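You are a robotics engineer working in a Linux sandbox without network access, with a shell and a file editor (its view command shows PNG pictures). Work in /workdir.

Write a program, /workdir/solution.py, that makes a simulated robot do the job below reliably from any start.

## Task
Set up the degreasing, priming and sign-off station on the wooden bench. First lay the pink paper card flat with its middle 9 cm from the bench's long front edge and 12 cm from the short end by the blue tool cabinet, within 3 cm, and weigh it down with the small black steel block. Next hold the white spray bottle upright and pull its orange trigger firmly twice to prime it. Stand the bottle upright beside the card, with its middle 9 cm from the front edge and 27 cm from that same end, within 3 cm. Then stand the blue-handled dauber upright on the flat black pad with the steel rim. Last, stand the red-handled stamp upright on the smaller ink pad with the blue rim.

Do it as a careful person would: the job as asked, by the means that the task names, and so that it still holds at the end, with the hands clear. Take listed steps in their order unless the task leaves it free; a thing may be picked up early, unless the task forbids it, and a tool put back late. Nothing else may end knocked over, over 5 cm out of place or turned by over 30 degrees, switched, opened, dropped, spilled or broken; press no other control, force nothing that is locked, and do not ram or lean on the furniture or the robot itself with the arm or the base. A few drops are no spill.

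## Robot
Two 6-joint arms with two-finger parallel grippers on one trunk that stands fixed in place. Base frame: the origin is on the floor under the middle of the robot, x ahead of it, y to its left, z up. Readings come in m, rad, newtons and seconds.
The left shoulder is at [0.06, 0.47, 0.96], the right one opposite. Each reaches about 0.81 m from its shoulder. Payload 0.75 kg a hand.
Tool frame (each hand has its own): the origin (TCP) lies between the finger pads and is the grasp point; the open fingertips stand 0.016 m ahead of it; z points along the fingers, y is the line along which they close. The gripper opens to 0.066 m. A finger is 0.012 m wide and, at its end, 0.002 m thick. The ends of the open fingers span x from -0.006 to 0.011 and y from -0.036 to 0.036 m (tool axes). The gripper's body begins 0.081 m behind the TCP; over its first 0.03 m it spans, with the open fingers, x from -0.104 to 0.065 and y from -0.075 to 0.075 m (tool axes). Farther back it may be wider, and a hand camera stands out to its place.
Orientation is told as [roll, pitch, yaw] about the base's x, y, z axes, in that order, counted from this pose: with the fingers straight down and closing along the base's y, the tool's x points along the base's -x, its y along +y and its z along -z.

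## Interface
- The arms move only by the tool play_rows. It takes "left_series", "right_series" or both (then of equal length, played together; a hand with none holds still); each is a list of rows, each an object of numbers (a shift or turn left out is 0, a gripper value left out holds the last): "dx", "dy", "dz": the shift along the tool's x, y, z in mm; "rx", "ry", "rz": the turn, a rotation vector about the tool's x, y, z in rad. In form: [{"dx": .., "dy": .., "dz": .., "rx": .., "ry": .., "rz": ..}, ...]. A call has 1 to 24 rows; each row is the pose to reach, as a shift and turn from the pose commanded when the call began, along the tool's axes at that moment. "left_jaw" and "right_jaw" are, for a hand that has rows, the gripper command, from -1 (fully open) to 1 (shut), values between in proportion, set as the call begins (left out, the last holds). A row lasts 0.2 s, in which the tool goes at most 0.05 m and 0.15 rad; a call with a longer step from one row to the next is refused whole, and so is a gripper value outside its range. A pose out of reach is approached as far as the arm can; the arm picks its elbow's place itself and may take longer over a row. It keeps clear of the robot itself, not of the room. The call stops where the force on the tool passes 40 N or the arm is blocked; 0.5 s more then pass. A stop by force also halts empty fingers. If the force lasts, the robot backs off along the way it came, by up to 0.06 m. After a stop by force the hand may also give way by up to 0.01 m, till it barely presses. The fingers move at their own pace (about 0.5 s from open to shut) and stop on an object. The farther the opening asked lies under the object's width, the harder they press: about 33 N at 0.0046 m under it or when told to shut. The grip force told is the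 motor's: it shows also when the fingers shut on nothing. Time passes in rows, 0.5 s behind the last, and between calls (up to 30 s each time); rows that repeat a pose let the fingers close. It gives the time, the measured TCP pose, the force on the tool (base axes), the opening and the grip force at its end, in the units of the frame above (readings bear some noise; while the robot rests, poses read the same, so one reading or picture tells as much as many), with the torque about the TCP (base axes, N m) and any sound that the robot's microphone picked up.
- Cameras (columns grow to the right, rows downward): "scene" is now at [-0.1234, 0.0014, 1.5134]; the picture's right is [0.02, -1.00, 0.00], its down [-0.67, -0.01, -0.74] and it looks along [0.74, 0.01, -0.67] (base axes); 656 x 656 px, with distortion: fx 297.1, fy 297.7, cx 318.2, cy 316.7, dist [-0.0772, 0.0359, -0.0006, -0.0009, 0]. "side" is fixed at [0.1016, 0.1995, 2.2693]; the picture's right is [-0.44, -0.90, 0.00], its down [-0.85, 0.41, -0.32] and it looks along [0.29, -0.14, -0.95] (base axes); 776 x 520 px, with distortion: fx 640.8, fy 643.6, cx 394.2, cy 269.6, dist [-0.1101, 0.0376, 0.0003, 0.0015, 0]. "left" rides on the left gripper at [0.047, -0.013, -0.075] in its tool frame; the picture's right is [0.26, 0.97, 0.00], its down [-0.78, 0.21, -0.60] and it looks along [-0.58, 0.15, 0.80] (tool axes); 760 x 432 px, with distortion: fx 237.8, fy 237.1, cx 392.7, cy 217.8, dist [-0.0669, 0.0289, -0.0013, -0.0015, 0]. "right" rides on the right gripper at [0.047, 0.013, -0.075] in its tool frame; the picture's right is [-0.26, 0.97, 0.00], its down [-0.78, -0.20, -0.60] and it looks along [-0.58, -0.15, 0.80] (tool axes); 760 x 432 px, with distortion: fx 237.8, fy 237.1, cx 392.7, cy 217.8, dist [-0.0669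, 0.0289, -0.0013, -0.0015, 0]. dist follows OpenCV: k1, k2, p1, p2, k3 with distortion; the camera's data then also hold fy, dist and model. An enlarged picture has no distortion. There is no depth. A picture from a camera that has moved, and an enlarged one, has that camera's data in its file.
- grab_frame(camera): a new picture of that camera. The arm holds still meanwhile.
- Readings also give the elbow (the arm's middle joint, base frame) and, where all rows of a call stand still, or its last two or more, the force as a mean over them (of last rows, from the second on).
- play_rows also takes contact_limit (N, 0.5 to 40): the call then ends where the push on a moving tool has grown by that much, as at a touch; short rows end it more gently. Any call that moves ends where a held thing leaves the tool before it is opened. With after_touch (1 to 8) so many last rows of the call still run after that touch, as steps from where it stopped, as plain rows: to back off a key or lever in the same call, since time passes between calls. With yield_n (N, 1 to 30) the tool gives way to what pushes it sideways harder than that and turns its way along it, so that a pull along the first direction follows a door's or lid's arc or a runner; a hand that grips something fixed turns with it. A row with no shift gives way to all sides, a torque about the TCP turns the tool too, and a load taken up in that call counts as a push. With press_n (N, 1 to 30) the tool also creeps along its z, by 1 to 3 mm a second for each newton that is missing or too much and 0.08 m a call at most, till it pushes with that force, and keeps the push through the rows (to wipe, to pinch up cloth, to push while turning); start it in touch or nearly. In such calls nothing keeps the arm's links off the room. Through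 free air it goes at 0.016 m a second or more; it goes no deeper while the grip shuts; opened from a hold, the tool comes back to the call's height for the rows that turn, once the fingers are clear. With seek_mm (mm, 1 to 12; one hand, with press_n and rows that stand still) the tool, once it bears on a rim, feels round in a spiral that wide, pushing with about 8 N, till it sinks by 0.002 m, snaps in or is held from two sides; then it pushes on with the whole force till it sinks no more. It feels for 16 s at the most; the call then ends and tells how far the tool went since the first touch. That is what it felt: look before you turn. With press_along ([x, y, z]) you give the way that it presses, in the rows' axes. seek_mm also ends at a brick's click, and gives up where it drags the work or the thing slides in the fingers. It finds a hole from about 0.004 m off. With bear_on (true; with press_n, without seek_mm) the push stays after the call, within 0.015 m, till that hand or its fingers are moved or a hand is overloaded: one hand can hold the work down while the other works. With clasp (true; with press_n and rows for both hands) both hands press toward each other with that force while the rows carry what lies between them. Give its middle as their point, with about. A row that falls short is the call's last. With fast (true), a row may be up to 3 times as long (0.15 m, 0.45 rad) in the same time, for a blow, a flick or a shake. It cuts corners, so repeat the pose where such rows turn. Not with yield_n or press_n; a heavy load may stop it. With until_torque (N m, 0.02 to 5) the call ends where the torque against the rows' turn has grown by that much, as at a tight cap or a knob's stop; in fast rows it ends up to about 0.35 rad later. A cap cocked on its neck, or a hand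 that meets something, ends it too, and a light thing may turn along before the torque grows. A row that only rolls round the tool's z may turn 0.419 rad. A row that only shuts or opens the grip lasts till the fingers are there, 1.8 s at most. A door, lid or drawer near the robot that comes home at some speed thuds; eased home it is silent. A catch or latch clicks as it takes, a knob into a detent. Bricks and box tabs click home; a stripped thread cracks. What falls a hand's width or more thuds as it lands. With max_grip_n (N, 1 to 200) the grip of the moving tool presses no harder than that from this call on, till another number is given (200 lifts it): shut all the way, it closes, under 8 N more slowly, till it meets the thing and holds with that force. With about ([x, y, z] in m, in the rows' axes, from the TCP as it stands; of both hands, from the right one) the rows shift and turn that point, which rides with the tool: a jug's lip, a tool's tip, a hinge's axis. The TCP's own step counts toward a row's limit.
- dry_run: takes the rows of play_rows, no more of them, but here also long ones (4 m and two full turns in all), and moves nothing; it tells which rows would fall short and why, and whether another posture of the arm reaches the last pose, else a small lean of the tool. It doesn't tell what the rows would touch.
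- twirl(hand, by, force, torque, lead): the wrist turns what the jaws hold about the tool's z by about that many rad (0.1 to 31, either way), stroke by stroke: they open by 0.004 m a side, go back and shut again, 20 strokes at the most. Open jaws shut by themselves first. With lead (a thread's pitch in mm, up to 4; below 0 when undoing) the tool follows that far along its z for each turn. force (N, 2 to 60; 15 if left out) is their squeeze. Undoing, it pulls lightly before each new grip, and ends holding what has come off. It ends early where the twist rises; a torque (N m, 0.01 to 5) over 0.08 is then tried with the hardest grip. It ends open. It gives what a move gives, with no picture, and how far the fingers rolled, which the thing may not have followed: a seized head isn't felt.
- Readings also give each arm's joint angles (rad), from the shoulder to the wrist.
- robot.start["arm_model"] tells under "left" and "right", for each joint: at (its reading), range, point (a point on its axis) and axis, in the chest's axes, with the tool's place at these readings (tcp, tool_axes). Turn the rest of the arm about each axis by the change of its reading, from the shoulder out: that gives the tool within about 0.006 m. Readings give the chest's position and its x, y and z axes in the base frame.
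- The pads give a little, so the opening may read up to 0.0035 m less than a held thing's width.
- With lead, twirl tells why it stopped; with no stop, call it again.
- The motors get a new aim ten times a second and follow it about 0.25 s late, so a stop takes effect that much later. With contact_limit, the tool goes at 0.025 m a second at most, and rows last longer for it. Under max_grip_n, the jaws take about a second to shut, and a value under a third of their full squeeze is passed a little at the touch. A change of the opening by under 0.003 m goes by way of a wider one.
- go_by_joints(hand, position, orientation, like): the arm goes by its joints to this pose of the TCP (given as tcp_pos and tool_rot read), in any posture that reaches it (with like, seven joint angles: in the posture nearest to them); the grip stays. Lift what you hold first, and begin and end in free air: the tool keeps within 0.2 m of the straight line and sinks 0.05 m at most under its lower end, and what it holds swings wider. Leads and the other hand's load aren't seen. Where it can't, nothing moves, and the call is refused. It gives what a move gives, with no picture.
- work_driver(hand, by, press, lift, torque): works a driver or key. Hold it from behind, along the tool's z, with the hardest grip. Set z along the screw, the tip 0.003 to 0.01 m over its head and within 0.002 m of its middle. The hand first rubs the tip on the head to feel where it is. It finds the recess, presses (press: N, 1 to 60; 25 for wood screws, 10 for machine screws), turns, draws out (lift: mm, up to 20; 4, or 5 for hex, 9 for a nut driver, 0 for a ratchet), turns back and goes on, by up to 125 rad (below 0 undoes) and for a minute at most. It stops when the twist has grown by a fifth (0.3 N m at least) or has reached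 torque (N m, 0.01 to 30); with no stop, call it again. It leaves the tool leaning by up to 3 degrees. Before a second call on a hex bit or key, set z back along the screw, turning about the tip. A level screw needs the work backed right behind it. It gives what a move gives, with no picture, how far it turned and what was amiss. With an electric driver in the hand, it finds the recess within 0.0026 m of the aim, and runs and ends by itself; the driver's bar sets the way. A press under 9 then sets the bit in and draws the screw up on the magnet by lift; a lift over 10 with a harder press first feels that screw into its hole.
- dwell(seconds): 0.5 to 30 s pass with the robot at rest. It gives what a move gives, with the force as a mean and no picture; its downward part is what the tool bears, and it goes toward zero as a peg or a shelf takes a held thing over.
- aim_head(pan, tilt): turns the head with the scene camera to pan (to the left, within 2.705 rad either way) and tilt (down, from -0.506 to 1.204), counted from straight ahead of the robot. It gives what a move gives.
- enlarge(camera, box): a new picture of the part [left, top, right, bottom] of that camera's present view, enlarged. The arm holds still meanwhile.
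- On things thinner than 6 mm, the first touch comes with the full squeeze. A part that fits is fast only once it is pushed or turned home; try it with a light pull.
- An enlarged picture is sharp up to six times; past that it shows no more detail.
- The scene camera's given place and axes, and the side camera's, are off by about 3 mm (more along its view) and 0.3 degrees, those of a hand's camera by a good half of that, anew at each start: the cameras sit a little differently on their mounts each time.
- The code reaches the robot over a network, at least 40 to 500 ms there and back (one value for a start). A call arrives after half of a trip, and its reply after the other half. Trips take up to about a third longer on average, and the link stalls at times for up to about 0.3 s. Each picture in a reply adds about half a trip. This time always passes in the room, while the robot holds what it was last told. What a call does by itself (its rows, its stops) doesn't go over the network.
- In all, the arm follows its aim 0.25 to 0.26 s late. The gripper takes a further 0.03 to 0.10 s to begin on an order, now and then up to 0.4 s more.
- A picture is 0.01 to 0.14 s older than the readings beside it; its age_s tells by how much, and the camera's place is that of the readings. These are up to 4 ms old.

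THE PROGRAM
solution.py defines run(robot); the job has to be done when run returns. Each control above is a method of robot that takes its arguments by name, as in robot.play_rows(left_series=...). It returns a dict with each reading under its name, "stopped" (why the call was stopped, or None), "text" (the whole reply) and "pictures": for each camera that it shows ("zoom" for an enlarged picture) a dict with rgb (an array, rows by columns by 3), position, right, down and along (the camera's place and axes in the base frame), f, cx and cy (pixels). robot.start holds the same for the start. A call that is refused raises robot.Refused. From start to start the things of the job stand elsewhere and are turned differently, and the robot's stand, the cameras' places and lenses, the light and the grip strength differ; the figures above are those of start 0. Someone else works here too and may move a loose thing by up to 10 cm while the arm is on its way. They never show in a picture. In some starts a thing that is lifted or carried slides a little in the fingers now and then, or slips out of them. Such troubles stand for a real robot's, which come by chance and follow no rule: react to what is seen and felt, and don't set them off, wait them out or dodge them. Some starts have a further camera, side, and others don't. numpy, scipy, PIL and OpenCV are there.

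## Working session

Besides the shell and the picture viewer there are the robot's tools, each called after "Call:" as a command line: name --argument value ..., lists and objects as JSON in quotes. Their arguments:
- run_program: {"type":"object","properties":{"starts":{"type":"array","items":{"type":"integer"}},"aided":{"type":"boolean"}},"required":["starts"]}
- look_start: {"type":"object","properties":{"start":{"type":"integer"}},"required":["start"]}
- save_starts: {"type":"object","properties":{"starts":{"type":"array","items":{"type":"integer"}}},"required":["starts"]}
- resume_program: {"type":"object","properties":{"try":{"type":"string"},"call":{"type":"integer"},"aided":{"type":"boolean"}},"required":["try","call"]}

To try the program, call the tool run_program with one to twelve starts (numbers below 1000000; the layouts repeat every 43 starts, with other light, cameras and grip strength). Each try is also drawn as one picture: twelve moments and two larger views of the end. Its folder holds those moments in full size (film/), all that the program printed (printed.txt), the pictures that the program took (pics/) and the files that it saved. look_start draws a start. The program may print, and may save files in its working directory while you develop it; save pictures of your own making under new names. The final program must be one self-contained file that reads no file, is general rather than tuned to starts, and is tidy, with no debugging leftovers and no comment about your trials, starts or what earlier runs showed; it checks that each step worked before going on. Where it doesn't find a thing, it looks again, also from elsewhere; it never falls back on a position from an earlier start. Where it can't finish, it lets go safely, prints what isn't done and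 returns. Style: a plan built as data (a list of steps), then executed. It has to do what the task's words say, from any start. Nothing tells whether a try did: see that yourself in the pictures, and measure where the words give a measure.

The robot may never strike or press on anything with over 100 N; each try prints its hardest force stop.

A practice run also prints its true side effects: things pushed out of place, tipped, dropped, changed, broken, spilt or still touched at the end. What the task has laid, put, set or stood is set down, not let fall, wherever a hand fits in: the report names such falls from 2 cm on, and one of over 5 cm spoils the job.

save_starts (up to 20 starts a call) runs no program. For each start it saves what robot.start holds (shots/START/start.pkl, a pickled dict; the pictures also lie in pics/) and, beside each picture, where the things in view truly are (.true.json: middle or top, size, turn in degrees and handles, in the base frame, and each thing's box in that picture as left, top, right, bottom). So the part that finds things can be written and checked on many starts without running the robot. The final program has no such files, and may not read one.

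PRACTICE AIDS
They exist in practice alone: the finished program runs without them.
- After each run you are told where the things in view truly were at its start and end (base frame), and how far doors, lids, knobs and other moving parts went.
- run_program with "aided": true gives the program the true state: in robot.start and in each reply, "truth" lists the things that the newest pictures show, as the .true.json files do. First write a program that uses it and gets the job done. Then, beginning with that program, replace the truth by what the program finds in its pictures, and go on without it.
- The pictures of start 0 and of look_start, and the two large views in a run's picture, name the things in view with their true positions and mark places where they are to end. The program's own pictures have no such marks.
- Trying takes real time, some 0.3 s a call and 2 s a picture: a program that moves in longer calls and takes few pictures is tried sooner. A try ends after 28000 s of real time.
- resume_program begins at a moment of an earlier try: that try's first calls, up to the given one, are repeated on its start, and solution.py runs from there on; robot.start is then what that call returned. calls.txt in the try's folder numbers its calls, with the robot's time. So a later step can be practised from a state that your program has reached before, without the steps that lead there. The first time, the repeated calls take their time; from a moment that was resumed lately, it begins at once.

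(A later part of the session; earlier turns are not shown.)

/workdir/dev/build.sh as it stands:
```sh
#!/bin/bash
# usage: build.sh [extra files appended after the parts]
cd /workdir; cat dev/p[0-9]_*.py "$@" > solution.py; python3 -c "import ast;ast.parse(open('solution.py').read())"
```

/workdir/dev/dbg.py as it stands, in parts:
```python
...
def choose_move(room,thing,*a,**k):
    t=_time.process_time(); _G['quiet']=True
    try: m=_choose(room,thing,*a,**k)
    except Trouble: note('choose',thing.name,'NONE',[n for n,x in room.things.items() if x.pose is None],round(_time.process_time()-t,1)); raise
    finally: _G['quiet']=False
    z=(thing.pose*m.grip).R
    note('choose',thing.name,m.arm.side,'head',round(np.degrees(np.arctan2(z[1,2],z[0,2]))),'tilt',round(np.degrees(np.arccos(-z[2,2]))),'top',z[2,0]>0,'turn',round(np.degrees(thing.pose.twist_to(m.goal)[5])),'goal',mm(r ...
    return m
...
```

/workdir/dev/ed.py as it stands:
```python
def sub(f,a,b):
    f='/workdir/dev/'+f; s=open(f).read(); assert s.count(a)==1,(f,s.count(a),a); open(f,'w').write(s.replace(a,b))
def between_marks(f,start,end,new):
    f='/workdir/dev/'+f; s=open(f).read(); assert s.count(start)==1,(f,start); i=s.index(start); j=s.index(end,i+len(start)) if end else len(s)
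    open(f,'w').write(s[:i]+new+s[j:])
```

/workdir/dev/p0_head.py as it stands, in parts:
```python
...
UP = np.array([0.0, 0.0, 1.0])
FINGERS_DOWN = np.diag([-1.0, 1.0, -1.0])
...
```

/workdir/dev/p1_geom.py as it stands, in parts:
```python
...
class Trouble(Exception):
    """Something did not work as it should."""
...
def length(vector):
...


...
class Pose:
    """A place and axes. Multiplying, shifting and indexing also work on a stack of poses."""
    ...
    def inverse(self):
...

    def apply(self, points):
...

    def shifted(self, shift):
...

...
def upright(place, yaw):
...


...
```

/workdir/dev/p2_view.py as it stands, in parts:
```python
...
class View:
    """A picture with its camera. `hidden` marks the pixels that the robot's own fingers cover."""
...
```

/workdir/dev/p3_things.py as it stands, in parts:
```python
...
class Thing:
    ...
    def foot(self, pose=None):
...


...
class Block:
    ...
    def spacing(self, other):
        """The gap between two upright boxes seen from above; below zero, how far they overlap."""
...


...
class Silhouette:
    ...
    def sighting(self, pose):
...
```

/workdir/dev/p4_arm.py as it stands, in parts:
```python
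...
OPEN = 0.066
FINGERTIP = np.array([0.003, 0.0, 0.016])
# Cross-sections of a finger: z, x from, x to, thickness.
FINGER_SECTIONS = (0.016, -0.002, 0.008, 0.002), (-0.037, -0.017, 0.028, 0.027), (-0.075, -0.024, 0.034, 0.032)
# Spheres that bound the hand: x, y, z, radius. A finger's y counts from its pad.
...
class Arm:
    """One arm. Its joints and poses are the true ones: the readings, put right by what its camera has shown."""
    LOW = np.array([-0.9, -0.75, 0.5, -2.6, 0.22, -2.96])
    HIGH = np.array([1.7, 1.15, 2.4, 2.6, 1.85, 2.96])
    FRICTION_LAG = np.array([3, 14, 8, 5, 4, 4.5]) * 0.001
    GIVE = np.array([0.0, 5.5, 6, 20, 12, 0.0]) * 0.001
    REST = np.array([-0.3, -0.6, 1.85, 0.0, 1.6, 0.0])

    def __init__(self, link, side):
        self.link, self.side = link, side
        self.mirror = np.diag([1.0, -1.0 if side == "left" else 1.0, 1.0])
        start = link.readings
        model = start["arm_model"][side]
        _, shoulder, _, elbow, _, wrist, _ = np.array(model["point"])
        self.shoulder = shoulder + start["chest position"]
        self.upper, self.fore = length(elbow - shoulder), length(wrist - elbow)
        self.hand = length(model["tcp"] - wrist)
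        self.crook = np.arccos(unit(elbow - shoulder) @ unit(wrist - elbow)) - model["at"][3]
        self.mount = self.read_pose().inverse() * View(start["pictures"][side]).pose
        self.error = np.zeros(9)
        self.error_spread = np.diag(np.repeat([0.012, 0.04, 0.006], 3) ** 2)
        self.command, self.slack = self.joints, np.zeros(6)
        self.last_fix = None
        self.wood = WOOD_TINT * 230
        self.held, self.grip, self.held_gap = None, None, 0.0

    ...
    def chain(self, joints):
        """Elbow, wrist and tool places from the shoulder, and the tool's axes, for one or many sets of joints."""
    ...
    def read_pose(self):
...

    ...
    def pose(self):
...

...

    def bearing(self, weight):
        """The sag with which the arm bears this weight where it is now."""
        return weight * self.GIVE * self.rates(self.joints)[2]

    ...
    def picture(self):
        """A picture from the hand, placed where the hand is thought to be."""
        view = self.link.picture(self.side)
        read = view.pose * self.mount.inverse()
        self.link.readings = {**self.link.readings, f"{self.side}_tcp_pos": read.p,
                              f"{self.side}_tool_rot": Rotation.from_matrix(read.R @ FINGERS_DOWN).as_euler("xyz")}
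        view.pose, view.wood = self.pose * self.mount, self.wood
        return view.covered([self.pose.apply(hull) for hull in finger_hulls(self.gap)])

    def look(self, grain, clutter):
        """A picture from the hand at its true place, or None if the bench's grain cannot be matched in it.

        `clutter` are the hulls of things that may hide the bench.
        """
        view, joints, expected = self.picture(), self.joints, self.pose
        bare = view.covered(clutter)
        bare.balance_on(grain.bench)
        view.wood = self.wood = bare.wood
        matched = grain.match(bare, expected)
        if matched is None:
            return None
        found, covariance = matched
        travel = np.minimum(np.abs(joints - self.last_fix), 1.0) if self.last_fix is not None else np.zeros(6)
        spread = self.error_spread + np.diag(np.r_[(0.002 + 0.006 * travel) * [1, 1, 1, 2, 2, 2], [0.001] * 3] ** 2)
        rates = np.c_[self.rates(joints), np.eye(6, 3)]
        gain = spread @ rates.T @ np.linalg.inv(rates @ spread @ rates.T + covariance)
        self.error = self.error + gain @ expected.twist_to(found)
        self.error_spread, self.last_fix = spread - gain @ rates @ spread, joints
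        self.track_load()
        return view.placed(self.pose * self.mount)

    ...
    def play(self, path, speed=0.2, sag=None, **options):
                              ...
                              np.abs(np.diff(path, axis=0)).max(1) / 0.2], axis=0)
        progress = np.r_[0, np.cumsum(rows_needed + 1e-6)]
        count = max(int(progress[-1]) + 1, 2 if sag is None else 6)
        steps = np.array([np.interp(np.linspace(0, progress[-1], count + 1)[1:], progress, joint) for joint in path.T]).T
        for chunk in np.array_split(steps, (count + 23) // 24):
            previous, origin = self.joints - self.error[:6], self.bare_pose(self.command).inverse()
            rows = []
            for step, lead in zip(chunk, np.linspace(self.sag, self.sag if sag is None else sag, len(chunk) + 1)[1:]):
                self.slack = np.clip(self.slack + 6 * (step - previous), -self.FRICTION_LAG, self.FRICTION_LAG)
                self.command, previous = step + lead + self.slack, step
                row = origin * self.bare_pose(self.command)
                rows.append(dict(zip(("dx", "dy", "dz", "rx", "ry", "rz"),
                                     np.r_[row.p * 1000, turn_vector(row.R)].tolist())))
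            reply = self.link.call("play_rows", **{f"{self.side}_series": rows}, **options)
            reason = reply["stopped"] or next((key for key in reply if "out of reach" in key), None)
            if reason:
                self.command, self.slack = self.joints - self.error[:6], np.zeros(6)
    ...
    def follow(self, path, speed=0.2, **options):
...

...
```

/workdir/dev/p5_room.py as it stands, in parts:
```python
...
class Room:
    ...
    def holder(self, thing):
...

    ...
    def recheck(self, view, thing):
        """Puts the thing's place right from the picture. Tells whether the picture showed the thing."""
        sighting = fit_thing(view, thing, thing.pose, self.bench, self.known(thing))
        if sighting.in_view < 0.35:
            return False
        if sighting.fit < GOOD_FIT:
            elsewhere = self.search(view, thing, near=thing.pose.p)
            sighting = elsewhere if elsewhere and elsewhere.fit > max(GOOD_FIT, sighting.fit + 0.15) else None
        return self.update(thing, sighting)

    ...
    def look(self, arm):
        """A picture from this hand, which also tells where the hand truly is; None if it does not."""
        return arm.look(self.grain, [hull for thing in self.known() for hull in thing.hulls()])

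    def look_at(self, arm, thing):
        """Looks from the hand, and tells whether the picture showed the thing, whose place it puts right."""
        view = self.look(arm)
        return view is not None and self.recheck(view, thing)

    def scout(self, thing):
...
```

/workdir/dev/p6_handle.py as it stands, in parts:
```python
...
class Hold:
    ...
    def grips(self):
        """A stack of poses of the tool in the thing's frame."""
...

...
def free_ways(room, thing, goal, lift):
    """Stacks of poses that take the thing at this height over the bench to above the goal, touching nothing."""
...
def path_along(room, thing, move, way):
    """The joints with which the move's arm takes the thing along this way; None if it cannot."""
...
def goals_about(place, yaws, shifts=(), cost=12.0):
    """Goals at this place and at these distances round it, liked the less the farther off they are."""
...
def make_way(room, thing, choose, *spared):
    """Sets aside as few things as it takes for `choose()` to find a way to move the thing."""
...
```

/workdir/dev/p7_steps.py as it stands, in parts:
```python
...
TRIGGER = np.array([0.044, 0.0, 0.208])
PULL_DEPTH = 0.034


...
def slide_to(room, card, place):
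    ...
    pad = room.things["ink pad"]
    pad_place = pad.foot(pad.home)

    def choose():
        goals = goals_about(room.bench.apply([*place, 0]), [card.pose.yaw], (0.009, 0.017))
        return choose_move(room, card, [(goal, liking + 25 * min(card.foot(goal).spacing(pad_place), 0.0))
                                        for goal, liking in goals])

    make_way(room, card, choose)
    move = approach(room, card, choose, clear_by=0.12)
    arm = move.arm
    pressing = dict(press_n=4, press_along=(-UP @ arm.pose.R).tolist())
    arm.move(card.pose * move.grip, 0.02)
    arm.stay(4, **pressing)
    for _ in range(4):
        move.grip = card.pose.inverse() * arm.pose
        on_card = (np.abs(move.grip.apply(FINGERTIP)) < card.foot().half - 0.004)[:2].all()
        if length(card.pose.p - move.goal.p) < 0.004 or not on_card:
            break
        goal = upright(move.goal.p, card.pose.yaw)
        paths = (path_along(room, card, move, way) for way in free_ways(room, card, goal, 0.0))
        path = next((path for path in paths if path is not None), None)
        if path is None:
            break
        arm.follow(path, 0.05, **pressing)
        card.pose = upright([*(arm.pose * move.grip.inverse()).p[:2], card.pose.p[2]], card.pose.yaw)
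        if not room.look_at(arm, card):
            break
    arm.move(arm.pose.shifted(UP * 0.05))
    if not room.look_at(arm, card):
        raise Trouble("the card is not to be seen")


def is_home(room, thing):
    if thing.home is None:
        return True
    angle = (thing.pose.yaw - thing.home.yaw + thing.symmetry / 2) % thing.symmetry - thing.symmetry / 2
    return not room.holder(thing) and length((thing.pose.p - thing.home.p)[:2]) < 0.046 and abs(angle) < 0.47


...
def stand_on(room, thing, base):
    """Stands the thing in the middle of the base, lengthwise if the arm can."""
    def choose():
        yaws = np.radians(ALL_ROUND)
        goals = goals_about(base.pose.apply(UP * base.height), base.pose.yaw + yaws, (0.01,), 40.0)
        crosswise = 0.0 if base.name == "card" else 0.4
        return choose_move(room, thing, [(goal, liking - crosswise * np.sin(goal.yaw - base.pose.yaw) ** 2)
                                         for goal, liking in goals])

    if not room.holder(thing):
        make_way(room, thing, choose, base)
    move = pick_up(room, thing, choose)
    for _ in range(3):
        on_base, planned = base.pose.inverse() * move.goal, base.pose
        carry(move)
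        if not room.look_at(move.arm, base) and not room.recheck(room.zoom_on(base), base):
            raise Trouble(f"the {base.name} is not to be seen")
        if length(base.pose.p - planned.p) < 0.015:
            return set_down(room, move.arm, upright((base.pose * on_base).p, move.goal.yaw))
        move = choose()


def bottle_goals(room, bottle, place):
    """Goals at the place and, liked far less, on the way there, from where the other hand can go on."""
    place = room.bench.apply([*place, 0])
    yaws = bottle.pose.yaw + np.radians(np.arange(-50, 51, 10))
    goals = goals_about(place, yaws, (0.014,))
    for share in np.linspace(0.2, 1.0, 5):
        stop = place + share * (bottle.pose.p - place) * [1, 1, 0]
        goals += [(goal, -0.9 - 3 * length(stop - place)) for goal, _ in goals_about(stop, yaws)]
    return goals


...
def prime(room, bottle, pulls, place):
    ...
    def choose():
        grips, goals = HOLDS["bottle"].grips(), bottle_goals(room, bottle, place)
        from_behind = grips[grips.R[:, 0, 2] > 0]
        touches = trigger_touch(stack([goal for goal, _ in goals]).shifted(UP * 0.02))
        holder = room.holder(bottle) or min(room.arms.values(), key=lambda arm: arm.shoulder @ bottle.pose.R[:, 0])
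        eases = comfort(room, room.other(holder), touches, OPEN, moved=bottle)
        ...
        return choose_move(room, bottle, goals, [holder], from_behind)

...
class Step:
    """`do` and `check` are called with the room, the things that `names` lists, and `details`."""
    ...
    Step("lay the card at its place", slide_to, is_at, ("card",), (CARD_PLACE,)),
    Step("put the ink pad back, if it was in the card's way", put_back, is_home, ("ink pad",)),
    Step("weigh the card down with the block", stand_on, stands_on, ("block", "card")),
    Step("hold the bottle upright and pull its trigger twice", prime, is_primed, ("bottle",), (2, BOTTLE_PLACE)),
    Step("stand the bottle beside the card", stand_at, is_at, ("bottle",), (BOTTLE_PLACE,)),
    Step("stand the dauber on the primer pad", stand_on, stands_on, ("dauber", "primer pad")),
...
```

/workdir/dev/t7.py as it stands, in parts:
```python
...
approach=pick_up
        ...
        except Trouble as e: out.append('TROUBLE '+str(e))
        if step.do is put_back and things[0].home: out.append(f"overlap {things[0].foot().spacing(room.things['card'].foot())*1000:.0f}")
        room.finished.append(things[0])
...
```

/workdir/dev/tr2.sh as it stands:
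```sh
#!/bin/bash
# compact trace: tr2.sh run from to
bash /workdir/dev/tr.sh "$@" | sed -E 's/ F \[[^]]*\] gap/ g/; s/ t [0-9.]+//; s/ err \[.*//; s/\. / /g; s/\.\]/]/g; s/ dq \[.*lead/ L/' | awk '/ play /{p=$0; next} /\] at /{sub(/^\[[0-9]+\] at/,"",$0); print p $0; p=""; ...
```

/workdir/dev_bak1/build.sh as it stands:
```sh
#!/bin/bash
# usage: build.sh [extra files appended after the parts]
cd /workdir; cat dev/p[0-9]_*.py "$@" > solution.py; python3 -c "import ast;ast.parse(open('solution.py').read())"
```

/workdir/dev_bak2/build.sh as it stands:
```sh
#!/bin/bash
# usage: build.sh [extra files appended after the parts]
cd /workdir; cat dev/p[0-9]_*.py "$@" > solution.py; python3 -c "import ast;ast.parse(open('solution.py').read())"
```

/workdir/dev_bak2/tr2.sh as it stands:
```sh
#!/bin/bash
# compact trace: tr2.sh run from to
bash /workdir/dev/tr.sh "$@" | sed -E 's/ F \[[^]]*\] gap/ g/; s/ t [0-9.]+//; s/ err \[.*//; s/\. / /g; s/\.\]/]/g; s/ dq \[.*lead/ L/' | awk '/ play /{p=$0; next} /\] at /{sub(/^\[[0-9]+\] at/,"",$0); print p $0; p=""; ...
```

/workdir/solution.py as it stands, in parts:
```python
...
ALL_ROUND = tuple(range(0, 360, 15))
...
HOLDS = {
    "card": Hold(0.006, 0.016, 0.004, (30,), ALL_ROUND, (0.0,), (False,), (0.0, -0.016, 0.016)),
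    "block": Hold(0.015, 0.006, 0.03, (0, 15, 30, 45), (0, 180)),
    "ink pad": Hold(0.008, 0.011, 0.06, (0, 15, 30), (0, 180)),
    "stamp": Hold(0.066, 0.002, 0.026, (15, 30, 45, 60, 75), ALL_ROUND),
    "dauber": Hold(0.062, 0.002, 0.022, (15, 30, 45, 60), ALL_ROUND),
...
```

```bash
cd /workdir; python3 - <<'EOF'
exec(open('/workdir/dev/ed.py').read())
# mount, picture, friction
sub('p4_arm.py','''FINGERTIP = np.array([0.003, 0.0, 0.016])
''','''FINGERTIP = np.array([0.003, 0.0, 0.016])
RIGHT_CAMERA = np.array([0.047, 0.0127, -0.0755])
''')
sub('p4_arm.py','''        self.mount = self.read_pose().inverse() * View(start["pictures"][side]).pose
''','''        self.mount = Pose(self.mirror @ RIGHT_CAMERA, self.read_pose().R.T @ View(start["pictures"][side]).pose.R)
''')
sub('p4_arm.py','''        read = view.pose * self.mount.inverse()
        self.link.readings = {**self.link.readings, f"{self.side}_tcp_pos": read.p,
                              f"{self.side}_tool_rot": Rotation.from_matrix(read.R @ FINGERS_DOWN).as_euler("xyz")}
''','')
sub('p4_arm.py','FRICTION_LAG = np.array([3, 14, 8, 5, 4, 4.5]) * 0.001','FRICTION_LAG = np.array([3, 12, 8, 5, 4, 4.5]) * 0.001')
sub('p4_arm.py','''    def bearing(self, weight):''','''    def friction_lag(self, joints):
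        """By how much each joint trails its aim when it turns back, and when it turns forward."""
        back = -self.FRICTION_LAG
        back[1] = min(back[1], self.FRICTION_LAG[1] - 0.085 * length(self.chain(joints)[2][0, :2]))
        return back, self.FRICTION_LAG

    def bearing(self, weight):''')
sub('p4_arm.py','self.slack = np.clip(self.slack + 6 * (step - previous), -self.FRICTION_LAG, self.FRICTION_LAG)','self.slack = np.clip(self.slack + 6 * (step - previous), *self.friction_lag(step))')
# looks
sub('p5_room.py','''        if sighting.in_view < 0.35:
            return False
''','''        if sighting.in_view < 0.35:
            return sighting.in_view > 0.1 and sighting.fit > 0.6 and length(sighting.pose.p - thing.pose.p) < 0.006
''')
sub('p5_room.py','''        view = self.look(arm)
        return view is not None and self.recheck(view, thing)
''','''        view = self.look(arm)
        return view is not None and self.recheck(view, thing)
''')
sub('p5_room.py','''        """A picture from this hand, which also tells where the hand truly is; None if it does not."""''','''        """A picture from this hand at its true place; None if the picture leaves that place in doubt."""''')
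sub('p4_arm.py','''        """A picture from the hand at its true place, or None if the bench's grain cannot be matched in it.
''','''        """A picture from the hand at its true place; None if the bench's grain fits neither here nor lately nearby.
''')
sub('p4_arm.py','''        if matched is None:
            return None
        found, covariance = matched
        travel = np.minimum(np.abs(joints - self.last_fix), 1.0) if self.last_fix is not None else np.zeros(6)
''','''        travel = np.minimum(np.abs(joints - self.last_fix), 1.0) if self.last_fix is not None else np.ones(6)
        if matched is None:
            return view if travel.max() < 0.6 else None
        found, covariance = matched
''')
# card
between_marks('p7_steps.py','    make_way(room, card, choose)\n','def is_home','''    make_way(room, card, choose)
    move = approach(room, card, choose, clear_by=0.2)
    arm = move.arm
    unloaded = arm.sag
    arm.move(card.pose * move.grip, 0.02, sag=unloaded - arm.bearing(CARD_PRESS))
    for _ in range(4):
        move.grip = card.pose.inverse() * arm.pose
        on_card = (np.abs(move.grip.apply(FINGERTIP)) < card.foot().half - 0.004)[:2].all()
        if length(card.pose.p - move.goal.p) < 0.004 or not on_card:
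            break
        goal = upright(move.goal.p, card.pose.yaw)
        paths = (path_along(room, card, move, way) for way in free_ways(room, card, goal, 0.0))
        path = next((path for path in paths if path is not None), None)
        if path is None:
            break
        arm.follow(path, 0.05)
        card.pose = upright([*(arm.pose * move.grip.inverse()).p[:2], card.pose.p[2]], card.pose.yaw)
        if not room.look_at(arm, card):
            break
    arm.move(arm.pose.shifted(UP * 0.004), sag=unloaded)
    arm.move(arm.pose.shifted(UP * 0.045))
    if not room.look_at(arm, card):
        raise Trouble("the card is not to be seen")


''')
sub('p7_steps.py','PULL_DEPTH = 0.034\n','PULL_DEPTH = 0.038\nCARD_PRESS = 6.0\n')
sub('p7_steps.py','''    Step("put the ink pad back, if it was in the card's way", put_back, is_home, ("ink pad",)),
    Step("weigh the card down with the block", stand_on, stands_on, ("block", "card")),
''','''    Step("weigh the card down with the block", stand_on, stands_on, ("block", "card")),
    Step("put the ink pad back, if it was in the way", put_back, is_home, ("ink pad",)),
''')
between_marks('p7_steps.py','''    """Stands the thing in the middle of the base''','    if not room.holder(thing):\n        make_way(room, thing, choose, base)','''    """Stands the thing near the middle of the base: lengthwise on a pad, and clear of the ink pad on the card."""
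    def choose():
        middle, yaws = base.pose.apply(UP * base.height), base.pose.yaw + np.radians(ALL_ROUND)
        if base.name == "card":
            pad = room.things["ink pad"]
            goals = [(goal, liking + 30 * min(thing.foot(goal).spacing(pad.foot(pad.home)), 0.02))
                     for goal, liking in goals_about(middle, yaws[::3], (0.008, 0.016))]
        else:
            goals = [(goal, liking - 0.4 * np.sin(goal.yaw - base.pose.yaw) ** 2)
                     for goal, liking in goals_about(middle, yaws, (0.009,), 40.0)]
        return choose_move(room, thing, goals)

''')
sub('p7_steps.py','''        grips, goals = HOLDS["bottle"].grips(), bottle_goals(room, bottle, place)
''','''        grips, goals = HOLDS["bottle"].grips(), bottle_goals(room, bottle, place, SWING)
''')
sub('p7_steps.py','''def bottle_goals(room, bottle, place):
    """Goals at the place and, liked far less, on the way there, from where the other hand can go on."""
    place = room.bench.apply([*place, 0])
''','''def bottle_goals(room, bottle, place, short_by=0.0):
    """Goals at the place and, liked far less, on the way there, from where the other hand can go on."""
    place = room.bench.apply([*place, 0]) - short_by * bottle.pose.R[:, 0] * [1, 1, 0]
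''')
sub('p7_steps.py','CARD_PRESS = 6.0\n','CARD_PRESS = 6.0\n# How far a push on the trigger swings the held bottle\'s foot toward its nozzle.\nSWING = 0.011\n')
sub('t7.py','np.arccos(-z[2,2])','np.arccos(min(1,-z[2,2]))')
sub('t7.py',"if step.do is put_back and things[0].home:","if step.do is put_back and things[0].home:")
sub('dbg.py','np.arccos(-z[2,2])','np.arccos(min(1,-z[2,2]))')
EOF
(python3 dev/t7.py $(seq 0 21) > /tmp/a.txt &  python3 dev/t7.py $(seq 22 42) > /tmp/b.txt; wait); cat /tmp/a.txt /tmp/b.txt | sed -E 's/ j3=[0-9.,]+//g'
```

```text
0 8s card r h30 t30b (90,120) | bloc r h0 t0b (90,120) | bott l h-90 t90T (90,281) | daub l h-62 t30T (133,481) | stam r h61 t52T (217,103)
1 8s card r h10 t30b (90,129) | bloc r h99 t15T (90,129) | bott l h-70 t90T (90,295) | daub l h1 t30T (45,564) | stam r h-12 t52T (261,102)
2 8s card r h110 t30b (90,120) | bloc r h0 t30T (90,120) | bott l h-90 t80T (90,281) | daub l h91 t15T (98,556) | stam r h38 t66T (250,270)
3 11s stam r h-20 t52T (220,40) | card r h120 t30b (90,120) | bloc r h0 t0b (90,120) | bott l h-90 t90T (90,281) | daub l h55 t45T (33,572) | stam r h-10 t45T (260,118)
4 10s ink  r h102 t30T (200,160) | card r h20 t30b (73,120) | bloc r h0 t30T (57,120) | ink  r h73 t30T (158,113) | overlap -10 | bott l h-70 t90T (90,281) | daub l h56 t45T (130,576) | stam r h32 t52T (158,113)
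5 9s ink  r h73 t30T (220,220) | card r h20 t30b (73,120) | bloc r h0 t0b (57,120) | ink  r h44 t30T (160,115) | overlap -11 | bott l h-60 t90T (80,291) | daub l h9 t45T (110,610) | stam r h36 t60T (160,115)
6 9s ink  r h40 t30b (220,200) | card r h0 t30b (90,103) | bloc r h0 t0b (101,92) | ink  r h11 t30T (98,175) | overlap -9 | bott l h-90 t90T (90,281) | daub l h75 t45T (94,584) | stam r h51 t52T (98,175)
7 7s card r h-0 t30b (90,120) | bloc r h-4 t30T (90,120) | bott l h-90 t90T (90,281) | daub l h8 t30T (110,515) | stam r h73 t60T (256,273)
8 9s stam r h-15 t52T (240,80) | card r h70 t30b (90,120) | bloc r h0 t0b (90,120) | bott l h-60 t90T (42,370) | bott r h82 t90T (90,270) | daub l h-71 t45T (92,602) | stam r h55 t60T (253,216)
9 12s stam r h-41 t45T (220,180) | card r h110 t30b (84,126) | bloc r h0 t0b (84,126) | bott l h-90 t90T (64,370) | bott r h92 t90T (90,270) | daub l h60 t45T (71,587) | stam r h49 t45T (178,42)
10 9s stam r h54 t45T (220,220) | card r h10 t30b (90,120) | bloc r h0 t15T (90,120) | bott l h-90 t90T (90,281) | daub l h9 t30T (52,535) | stam r h64 t52T (234,111)
11 9s stam r h-14 t52T (240,60) | card r h-50 t30b (90,120) | bloc r h-0 t30T (90,120) | bott l h-70 t90T (90,281) | daub l h2 t30T (80,571) | stam r h56 t60T (272,175)
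12 7s ink  r h-6 t30b (240,260) | card r h-20 t30b (73,120) | bloc r h-73 t15T (73,120) | ink  r h23 t30b (197,176) | overlap 17 | bott l h-70 t90T (90,295) | daub l h40 t45T (128,512) | stam r h31 t45T (197,176)
13 8s stam r h-40 t52T (220,60) | card r h0 t30b (90,120) | bloc r h62 t15T (90,120) | bott l h-70 t90T (86,342) | bott r h82 t90T (90,270) | daub l h62 t30T (48,671) | stam r h30 t45T (283,258)
14 7s stam r h10 t38T (220,180) | card r h40 t30b (90,120) | bloc r h-23 t15T (90,120) | bott l h-90 t90T (90,281) | daub l h58 t45T (111,507) | stam r h80 t60T (273,84)
15 7s stam r h-24 t45T (220,60) | card r h10 t30b (90,120) | bloc r h0 t0b (90,120) | bott l h-70 t90T (80,291) | daub l h6 t30T (99,676) | stam r h56 t60T (259,235)
16 5s card r h-0 t30b (90,120) | bloc r h-8 t30T (90,120) | bott l h-90 t90T (90,281) | daub l h-47 t45T (65,554) | stam r h56 t52T (200,207)
17 5s card r h30 t30b (90,120) | bloc r h0 t45T (90,120) | bott l h-90 t90T (90,281) | daub l h77 t30T (118,500) | stam r h45 t60T (233,240)
18 5s card r h-20 t30b (90,120) | bloc r h-89 t30T (90,120) | bott l h-70 t90T (97,344) | bott r h82 t90T (90,270) | daub l h-5 t30T (84,504) | stam r h-2 t38T (277,138)
19 4s card r h120 t30b (90,120) | bloc r h0 t0b (90,120) | bott l h-90 t90T (90,281) | daub l h22 t30T (82,527) | stam r h-21 t52T (279,163)
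20 4s card r h-0 t30b (90,120) | bloc r h51 t15T (90,120) | bott l h-90 t90T (90,281) | daub l h43 t45T (56,476) | stam r h49 t66T (235,273)
21 5s ink  r h8 t15T (160,40) | card r h30 t30b (90,137) | bloc r h-12 t30T (90,153) | ink  r h8 t30T (78,65) | overlap 2 | bott l h-90 t90T (90,281) | daub l h58 t45T (132,670) | stam r h39 t45T (78,65)
22 8s stam r h52 t52T (220,220) | card r h10 t30b (90,120) | bloc r h-5 t30T (90,120) | bott l h-60 t90T (80,291) | daub l h57 t45T (116,521) | stam r h62 t60T (267,104)
23 8s card r h-30 t30b (81,120) | bloc r h-37 t30T (81,120) | bott l h-90 t90T (90,281) | daub l h64 t30T (73,485) | stam r h92 t60T (249,232)
24 7s card r h10 t30b (90,120) | bloc r h0 t30T (90,120) | bott l h-70 t90T (90,281) | daub l h76 t45T (98,526) | stam r h64 t52T (246,57)
25 8s card r h60 t30b (81,120) | bloc r h62 t30T (81,120) | bott l h-80 t90T (76,357) | bott r h82 t90T (90,270) | daub l h35 t60T (39,474) | stam r h74 t38T (258,258)
26 11s stam r h-49 t45T (140,40) | card r h-50 t30b (90,120) | bloc r h0 t15T (90,120) | bott l h-90 t90T (90,281) | daub l h45 t45T (79,530) | stam r h-39 t52T (268,113)
27 10s stam r h-14 t52T (220,60) | card r h10 t30b (90,120) | bloc r h-0 t15T (90,120) | bott l h-90 t90T (90,281) | daub l h-68 t30T (133,467) | stam r h46 t52T (234,208)
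28 9s card r h-0 t30b (90,137) | bloc r h0 t0b (90,137) | bott l h-100 t90T (90,281) | daub l h45 t45T (93,518) | stam r h-40 t30T (271,204)
29 8s card r h-50 t30b (90,120) | bloc r h73 t15T (90,120) | bott l h-70 t90T (90,281) | daub l h27 t30T (41,533) | stam r h46 t66T (213,176)
30 8s card r h130 t30b (90,120) | bloc r h0 t0b (90,120) | bott l h-90 t90T (90,281) | daub l h-84 t15T (43,502) | stam r h-6 t52T (292,170)
31 13s stam r h-29 t52T (200,40) | card r h0 t30b (90,120) | bloc r h31 t15T (90,120) | bott l h-80 t90T (50,332) | bott r h90 t90T (90,270) | daub l h40 t60T (112,528) | stam r h61 t52T (236,252)
32 10s stam r h-20 t52T (240,80) | card r h110 t30b (90,120) | bloc r h-17 t15T (90,120) | bott l h-90 t90T (90,281) | daub l h30 t15T (58,604) | stam r h60 t60T (257,181)
33 8s card r h0 t30b (90,120) | bloc r h-31 t15T (90,120) | bott l h-90 t90T (90,281) | daub l h7 t30T (119,568) | stam r h46 t60T (210,256)
34 7s card r h10 t30b (90,120) | bloc r h93 t30T (90,120) | bott l h-90 t90T (90,281) | daub l h11 t30T (56,485) | stam r h-20 t45T (286,154)
35 8s stam r h-41 t38T (200,40) | card r h20 t30b (90,120) | bloc r h0 t15T (90,120) | bott l h-90 t90T (90,281) | daub l h74 t45T (115,496) | stam r h49 t52T (214,168)
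36 6s card r h-0 t30b (81,120) | bloc r h-75 t15T (81,120) | bott l h-90 t90T (90,281) | daub l h-32 t30T (59,637) | stam r h18 t38T (266,122)
37 6s card r h-40 t30b (90,120) | bloc r h-6 t30T (90,120) | bott l h-60 t90T (80,291) | daub l h57 t45T (121,532) | stam r h-7 t52T (282,205)
38 7s ink  r h17 t30T (240,180) | card r h30 t30b (84,126) | bloc r h0 t30T (72,115) | ink  r h17 t30T (112,190) | overlap -7 | bott l h-70 t90T (90,281) | daub l h-74 t45T (83,518) | stam r h36 t38T (112,190)
39 7s stam r h-1 t38T (220,200) | card r h-0 t30b (90,120) | bloc r h0 t0b (90,120) | bott l h-70 t90T (90,295) | daub l h-87 t45T (39,592) | stam r h79 t60T (271,96)
40 4s card r h10 t30b (90,137) | bloc r h5 t15T (82,137) | bott l h-90 t90T (90,281) | daub l h60 t45T (100,532) | stam r h-9 t38T (277,204)
41 7s ink  r h12 t15b (220,200) L40 | card r h10 t30b (90,103) | bloc r h0 t0b (90,87) | ink  r h41 t15b (91,169) | overlap -3 | bott l h-90 t90T (90,281) | daub l h28 t15T (93,567) | stam r h55 t38T (91,169)
42 5s card r h130 t30b (90,120) | bloc r h0 t0b (90,120) | bott l h-90 t90T (90,281) | daub l h-81 t15T (127,612) | stam r h47 t60T (235,156)
```

```bash
cd /workdir; bash dev/build.sh dev/dbg.py
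```

```text
(no output)
```

Call:
run_program --starts '[3,4,9,2]' --aided true

```text
start 3: the program ran to its end; ended at 105 s after 69 calls; force stops 0; side effects: none; picture: runs/019_start3/film.png
truly, at the start (base frame, m): index card middle [0.433, -0.183, 0.901], turned -180.0 degrees; fitting bench top top [0.73, 0.85, 0.9], turned -90.0 degrees; setting block middle [0.434, -0.329, 0.912], turned 13.0 degrees; spray bottle middle [0.415, -0.012, 1.035], turned 90.0 degrees; spray bottle trigger middle [0.415, -0.048, 1.125], turned to -0.0 degrees (shut 0.0, open 20.0); primer dauber middle [0.428, 0.43, 0.942], turned -35.0 degrees; primer pad middle [0.413, 0.222, 0.909], turned -87.0 degrees; rubber stamp middle [0.428, -0.265, 0.939], turned -10.0 degrees; ink pad middle [0.64, -0.232, 0.907], turned 170.0 degrees; warming oven door middle [0.711, -0.134, 1.215], turned to 0.0 degrees (shut 0.0, open 110.0); warming oven heat dial middle [0.694, -0.24, 0.972], turned to -0.0 degrees (shut 0.0, open 270.0)
truly, at the end (base frame, m): index card middle [0.473, -0.229, 0.901], turned -180.0 degrees; fitting bench top top [0.73, 0.85, 0.9], turned -90.0 degrees; setting block middle [0.474, -0.23, 0.915], turned -60.0 degrees; spray bottle middle [0.415, -0.012, 1.035], turned 90.0 degrees; spray bottle trigger middle [0.415, -0.048, 1.125], turned to -0.0 degrees (shut 0.0, open 20.0); primer dauber middle [0.428, 0.43, 0.942], turned -35.0 degrees; primer pad middle [0.413, 0.222, 0.909], turned -87.0 degrees; rubber stamp middle [0.505, -0.308, 0.939], turned -12.0 degrees; ink pad middle [0.64, -0.232, 0.907], turned 170.0 degrees
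truly, parts that move: spray bottle trigger turns from 0 (shut) to 20 (open) degrees: -0 at the start, -0 to -0 on the way, -0 at the end; warming oven door turns from 0 (shut) to 110 (open) degrees: 0 at the start, 0 to 0 on the way, 0 at the end; warming oven heat dial turns from 0 (shut) to 270 (open) degrees: -0 at the start, -0 to -0 on the way, -0 at the end; kitchen scale tare button slides from 0 (shut) to 2 (open) mm: -0 at the start, -0 to -0 on the way, -0 at the end; right fitting bench drawer slides from 0 (shut) to 465 (open) mm: 0 at the start, 0 to 0 on the way, 0 at the end
Setback while trying to hold the bottle upright and pull its trigger twice: the left hand does not see the bottle.
Stopped: play_rows was refused: row 1 steps farther than a row can; nothing moved.
The hands could not be drawn clear: the left arm was stopped: left hand out of reach, approached as far as the arm can.
Not done: hold the bottle upright and pull its trigger twice; stand the bottle beside the card; stand the dauber on the primer pad; stand the stamp on the ink pad.

start 4: the program ran to its end; ended at 270 s after 167 calls; force stops 0; side effects: none; picture: runs/019_start4/film.png
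truly, at the start (base frame, m): index card middle [0.498, -0.083, 0.901], turned -180.0 degrees; fitting bench top top [0.78, 0.85, 0.9], turned -90.0 degrees; setting block middle [0.48, -0.32, 0.912], turned -180.0 degrees; spray bottle middle [0.549, 0.03, 1.035], turned 90.0 degrees; spray bottle trigger middle [0.549, -0.006, 1.125], turned to -0.0 degrees (shut 0.0, open 20.0); primer dauber middle [0.477, 0.299, 0.942], turned -64.0 degrees; primer pad middle [0.56, 0.226, 0.909], turned -93.0 degrees; rubber stamp middle [0.721, -0.313, 0.939], turned -128.0 degrees; ink pad middle [0.548, -0.237, 0.907], turned -78.0 degrees
truly, at the end (base frame, m): index card middle [0.508, -0.228, 0.901], turned 179.0 degrees; fitting bench top top [0.78, 0.85, 0.9], turned -90.0 degrees; setting block middle [0.493, -0.227, 0.915], turned 120.0 degrees; spray bottle middle [0.528, -0.078, 1.035], turned 84.0 degrees; spray bottle trigger middle [0.524, -0.114, 1.125], turned to -0.0 degrees (shut 0.0, open 20.0); primer dauber middle [0.558, 0.224, 0.961], turned -93.0 degrees; primer pad middle [0.56, 0.226, 0.909], turned -93.0 degrees; rubber stamp middle [0.594, -0.235, 0.954], turned -90.0 degrees; ink pad middle [0.59, -0.236, 0.908], turned -88.0 degrees; plastic cup middle [0.55, 0.56, 0.95], turned -180.0 degrees; kitchen scale tare button middle [0.514, 0.725, 0.919], slid to -0.0 (shut 0.0, open 0.002)
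truly, parts that move: spray bottle trigger turns from 0 (shut) to 20 (open) degrees: -0 at the start, -0 to 17.4 on the way, -0 at the end; kitchen scale tare button slides from 0 (shut) to 2 (open) mm: -0 at the start, -0 to -0 on the way, -0 at the end; warming oven heat dial turns from 0 (shut) to 270 (open) degrees: -0 at the start, -0 to -0 on the way, -0 at the end; warming oven door turns from 0 (shut) to 110 (open) degrees: 0 at the start, 0 to 0 on the way, 0 at the end; right fitting bench drawer slides from 0 (shut) to 465 (open) mm: 0 at the start, 0 to 0 on the way, 0 at the end
Setback while trying to stand the dauber on the primer pad: the primer pad is not to be seen.
All steps are done.

start 9: the program ran to its end; ended at 123 s after 66 calls; force stops 0; side effects: none; picture: runs/019_start9/film.png
truly, at the start (base frame, m): index card middle [0.434, -0.218, 0.901], turned 180.0 degrees; fitting bench top top [0.73, 0.75, 0.9], turned -90.0 degrees; setting block middle [0.43, -0.42, 0.912], turned 180.0 degrees; spray bottle middle [0.427, -0.023, 1.035], turned 90.0 degrees; spray bottle trigger middle [0.427, -0.059, 1.125], turned to -0.0 degrees (shut 0.0, open 20.0); primer dauber middle [0.487, 0.369, 0.942], turned 170.0 degrees; primer pad middle [0.451, 0.137, 0.909], turned -49.0 degrees; rubber stamp middle [0.409, -0.353, 0.939], turned 79.0 degrees; ink pad middle [0.558, -0.408, 0.907], turned -74.0 degrees; plastic cup middle [0.5, 0.46, 0.95], turned 180.0 degrees; kitchen scale tare button middle [0.464, 0.625, 0.919], slid to -0.0 (shut 0.0, open 0.002); adhesive nozzle middle [0.64, 0.405, 0.93], turned 180.0 degrees; kitchen scale middle [0.55, 0.68, 0.909], turned -90.0 degrees; adhesive nozzle middle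 [0.67, 0.485, 0.93], turned 180.0 degrees; warming oven door middle [0.711, -0.234, 1.215], turned to 0.0 degrees (shut 0.0, open 110.0); warming oven heat dial middle [0.694, -0.34, 0.972], turned to -0.0 degrees (shut 0.0, open 270.0)
truly, at the end (base frame, m): index card middle [0.467, -0.329, 0.901], turned 179.0 degrees; fitting bench top top [0.73, 0.75, 0.9], turned -90.0 degrees; setting block middle [0.466, -0.33, 0.915], turned 179.0 degrees; spray bottle middle [0.427, -0.023, 1.035], turned 90.0 degrees; spray bottle trigger middle [0.427, -0.059, 1.125], turned to -0.0 degrees (shut 0.0, open 20.0); primer dauber middle [0.487, 0.369, 0.942], turned 170.0 degrees; primer pad middle [0.451, 0.137, 0.909], turned -49.0 degrees; rubber stamp middle [0.605, -0.29, 0.939], turned 82.0 degrees; ink pad middle [0.558, -0.408, 0.907], turned -74.0 degrees
truly, parts that move: spray bottle trigger turns from 0 (shut) to 20 (open) degrees: -0 at the start, -0 to -0 on the way, -0 at the end; kitchen scale tare button slides from 0 (shut) to 2 (open) mm: -0 at the start, -0 to -0 on the way, -0 at the end; warming oven door turns from 0 (shut) to 110 (open) degrees: 0 at the start, 0 to 0 on the way, 0 at the end; warming oven heat dial turns from 0 (shut) to 270 (open) degrees: -0 at the start, -0 to -0 on the way, -0 at the end; right fitting bench drawer slides from 0 (shut) to 465 (open) mm: 0 at the start, 0 to 0 on the way, 0 at the end
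Setback while trying to hold the bottle upright and pull its trigger twice: the left hand does not see the bottle.
Stopped: play_rows was refused: row 1 steps farther than a row can; nothing moved.
The hands could not be drawn clear: the left arm was stopped: left hand out of reach, approached as far as the arm can.
Not done: hold the bottle upright and pull its trigger twice; stand the bottle beside the card; stand the dauber on the primer pad; stand the stamp on the ink pad.

start 2: the program ran to its end; ended at 245 s after 141 calls; force stops 0; side effects: none; picture: runs/019_start2/film.png
truly, at the start (base frame, m): index card middle [0.427, -0.094, 0.901], turned -180.0 degrees; fitting bench top top [0.73, 0.95, 0.9], turned -90.0 degrees; setting block middle [0.43, -0.22, 0.912], turned -180.0 degrees; spray bottle middle [0.446, 0.175, 1.035], turned 90.0 degrees; spray bottle trigger middle [0.446, 0.139, 1.125], turned to -0.0 degrees (shut 0.0, open 20.0); primer dauber middle [0.42, 0.398, 0.942], turned 171.0 degrees; primer pad middle [0.478, 0.306, 0.909], turned 89.0 degrees; rubber stamp middle [0.666, -0.221, 0.939], turned 128.0 degrees; ink pad middle [0.63, 0.02, 0.907], turned -25.0 degrees; warming oven door middle [0.711, -0.034, 1.215], turned to 0.0 degrees (shut 0.0, open 110.0); measuring jug middle [0.68, 0.34, 0.972], turned 20.0 degrees
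truly, at the end (base frame, m): index card middle [0.474, -0.132, 0.901], turned -180.0 degrees; fitting bench top top [0.73, 0.95, 0.9], turned -90.0 degrees; setting block middle [0.477, -0.131, 0.915], turned -179.0 degrees; spray bottle middle [0.474, 0.034, 1.035], turned 88.0 degrees; spray bottle trigger middle [0.472, -0.002, 1.125], turned to -0.0 degrees (shut 0.0, open 20.0); primer dauber middle [0.481, 0.304, 0.961], turned 103.0 degrees; primer pad middle [0.478, 0.306, 0.909], turned 89.0 degrees; rubber stamp middle [0.633, 0.021, 0.953], turned 149.0 degrees; ink pad middle [0.631, 0.02, 0.907], turned -24.0 degrees; plastic cup middle [0.5, 0.66, 0.95], turned -180.0 degrees; kitchen scale tare button middle [0.464, 0.825, 0.919], slid to -0.0 (shut 0.0, open 0.002); adhesive nozzle middle [0.64, 0.605, 0.93], turned -180.0 degrees
truly, parts that move: spray bottle trigger turns from 0 (shut) to 20 (open) degrees: -0 at the start, -0 to 18.6 on the way, -0 at the end; warming oven door turns from 0 (shut) to 110 (open) degrees: 0 at the start, 0 to 0 on the way, 0 at the end; kitchen scale tare button slides from 0 (shut) to 2 (open) mm: -0 at the start, -0 to -0 on the way, -0 at the end; warming oven heat dial turns from 0 (shut) to 270 (open) degrees: -0 at the start, -0 to -0 on the way, -0 at the end; right fitting bench drawer slides from 0 (shut) to 465 (open) mm: 0 at the start, 0 to 0 on the way, 0 at the end
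Not done: put the ink pad back, if it was in the way; stand the stamp on the ink pad.
```

```bash
cd /workdir; cat dev/tr.sh; grep -n "STEP\|TROUBLE\|FAILED" runs/019_start3/trace.txt; bash dev/tr2.sh 019_start3 55 69
```

```text
#!/bin/bash
# usage: tr.sh run from to
cut -c1-190 /workdir/runs/$1*/trace.txt | grep -v "^  *File\|^    \|^ *[~^]" | sed 's/  */ /g; s/\[ /[/g; s/ \]/]/g' | awk -F'[][]' -v a=${2:-8} -v b=${3:-9999} '!($2 ~ /^[0-9]+$/) || ($2>=a && $2<=b)'
12:[7] STEP lay the card at its place
80:[40] STEP weigh the card down with the block
114:[57] look right FAILED fix [0. 0. 0.] [0. 0. 0.] err [-18.  -1.  -2.  31. -15. -29.   2.  -5.  -4.] 0.3
126:[63] STEP put the ink pad back, if it was in the way
128:[63] STEP hold the bottle upright and pull its trigger twice
136:[67] look left FAILED fix [0. 0. 0.] [0. 0. 0.] err [0. 0. 0. 0. 0. 0. 0. 0. 0.] 0.3
137:[67] TROUBLE the left hand does not see the bottle
138:[68] TROUBLE play_rows was refused: row 1 steps farther than a row can; nothing moved
141:[69] TROUBLE the left arm was stopped: left hand out of reach, approached as far as the arm can
[55] play r 2 g 0.0295 32.6  [445.9 -334 39.6] miss [0.2 -0.6 -1.2] [-0.2 0 0] L [-1 -34 -10 -3 7 -2]
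[55] choose block right head 70 tilt 0 top False turn -72 goal [90.2 118.1 1] lift 19.0 0.0
[56] play r 13 g 0.0295 32.7  [482.8 -237.8 42.3] miss [0.4 -1 1.4] [-0.2 -0 0.9] L [5 1 -6 -9 1 14]
[57] look right FAILED fix [0 0 0] [0 0 0]
[58] fit card 0.93 0.7 moved [0 -1.2] 0 true [7.2 -5]
[59] play r 2 g 0.0295 33.4  [480.8 -236.9 29.5] miss [-1.6 1.1 -0.3] [0.2 0.2 -0.6] L [-2 2 6 -4 -7 3]
[60] play r 6 g 0.0295 33.2  [483.7 -238.7 22.7] miss [1.3 -0.7 4.9] [0.1 -0.5 0.3] L [-1 9 11 -10 -11 -1]
[62] play r 6 g 0.0474 0.0  [484.6 -239.8 71.7] miss [1.4 -0.9 4] [-0.1 -0.7 0.4] L [1 -33 -5 -6 -0 1]
[63] look right fix [0.1 0.8 1.3] [0.2 -0.2 -0.3]
[63] fit block 0.87 1.0 moved [-0.1 -1] 0 true [7.5 -5.7]
[63] DONE {'card': [90.0, 117.0], 'block': [92.0, 115.0]}
[63] STEP put the ink pad back, if it was in the way
[63] DONE {'ink pad': [258.0, 114.0]}
[63] STEP hold the bottle upright and pull its trigger twice
[63] choose bottle left head -73 tilt 90 top True turn 0 goal [90.4 281 0] lift 24.0 0.2
[63] choose bottle left head -73 tilt 90 top True turn 0 goal [90.4 281 0] lift 24.0 0.2
[64] play r 11 g 0.0474 0.0  [271.2 -539.8 238.2] miss [-2.8 0.4 -2.6] [1.1 -0.1 -0.1] L [22 -8 -2 -21 -0 15]
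[66] play l 22 g 0.0552 0.2  [365.2 92.3 186.9] miss [-16.1 -13.7 -4.1] [0.4 1.1 -3.4] L [5 13 3 4 -12 4]
[67] look left FAILED fix [0 0 0] [0 0 0]
[67] TROUBLE the left hand does not see the bottle
[68] TROUBLE play_rows was refused: row 1 steps farther than a row can; nothing moved
[69] play l 22 g 0.0552 0.1  [322.9 391.8 581.1] miss [50.9 -143.7 336.5] [27.1 -173.3 -21.5] L [0 0 0 0 0 0]
[69] TROUBLE the left arm was stopped: left hand out of reach, approached as far as the arm can
```

View /workdir/runs/019_start3/film.png

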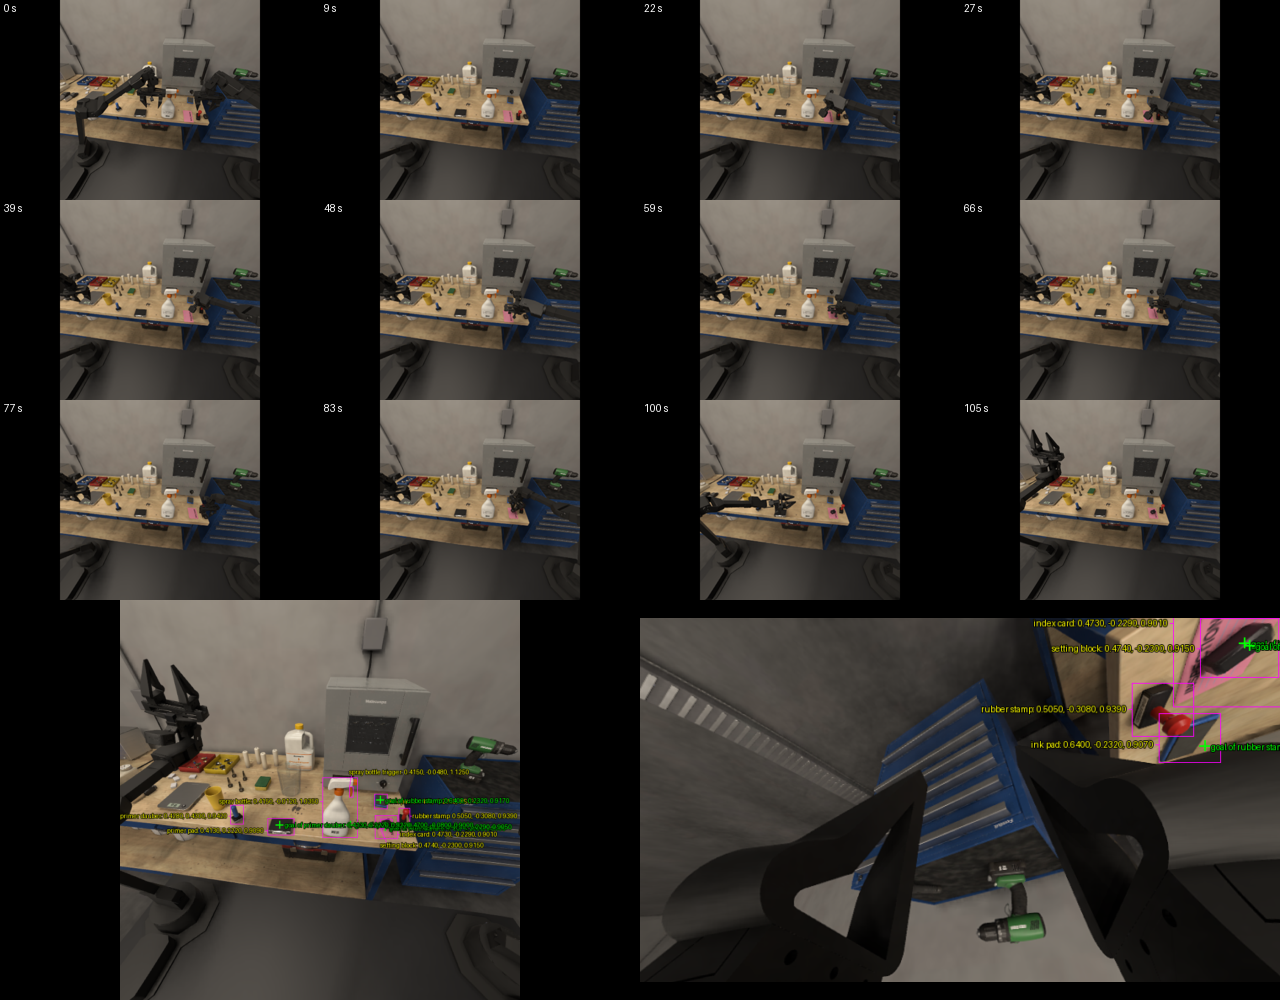

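```bash
cd /workdir; ls runs/019_start3/pics | tail -4; ls runs/019_start9/pics | tail -4; grep -n "FAILED\|TROUBLE" runs/019_start{4,2,9}/trace.txt | cut -c1-120; python3 - <<'EOF'
import cv2,glob,numpy as np
a=sorted(glob.glob('runs/019_start3/pics/*left.png'))[-1]; b=sorted(glob.glob('runs/019_start9/pics/*left.png'))[-1]
cv2.imwrite('m.png',np.hstack([cv2.imread(a),cv2.imread(b)]))
EOF
```

```text
077_right.json
077_right.png
082_left.json
082_left.png
076_right.json
076_right.png
081_left.json
081_left.png
runs/019_start4/trace.txt:271:[135] TROUBLE the primer pad is not to be seen
runs/019_start9/trace.txt:132:[64] look left FAILED fix [0. 0. 0.] [0. 0. 0.] err [0. 0. 0. 0. 0. 0. 0. 0. 0.] 0.3
runs/019_start9/trace.txt:133:[64] TROUBLE the left hand does not see the bottle
runs/019_start9/trace.txt:134:[65] TROUBLE play_rows was refused: row 1 steps farther than a row can; nothing moved
runs/019_start9/trace.txt:137:[66] TROUBLE the left arm was stopped: left hand out of reach, approached as far as the ar
```

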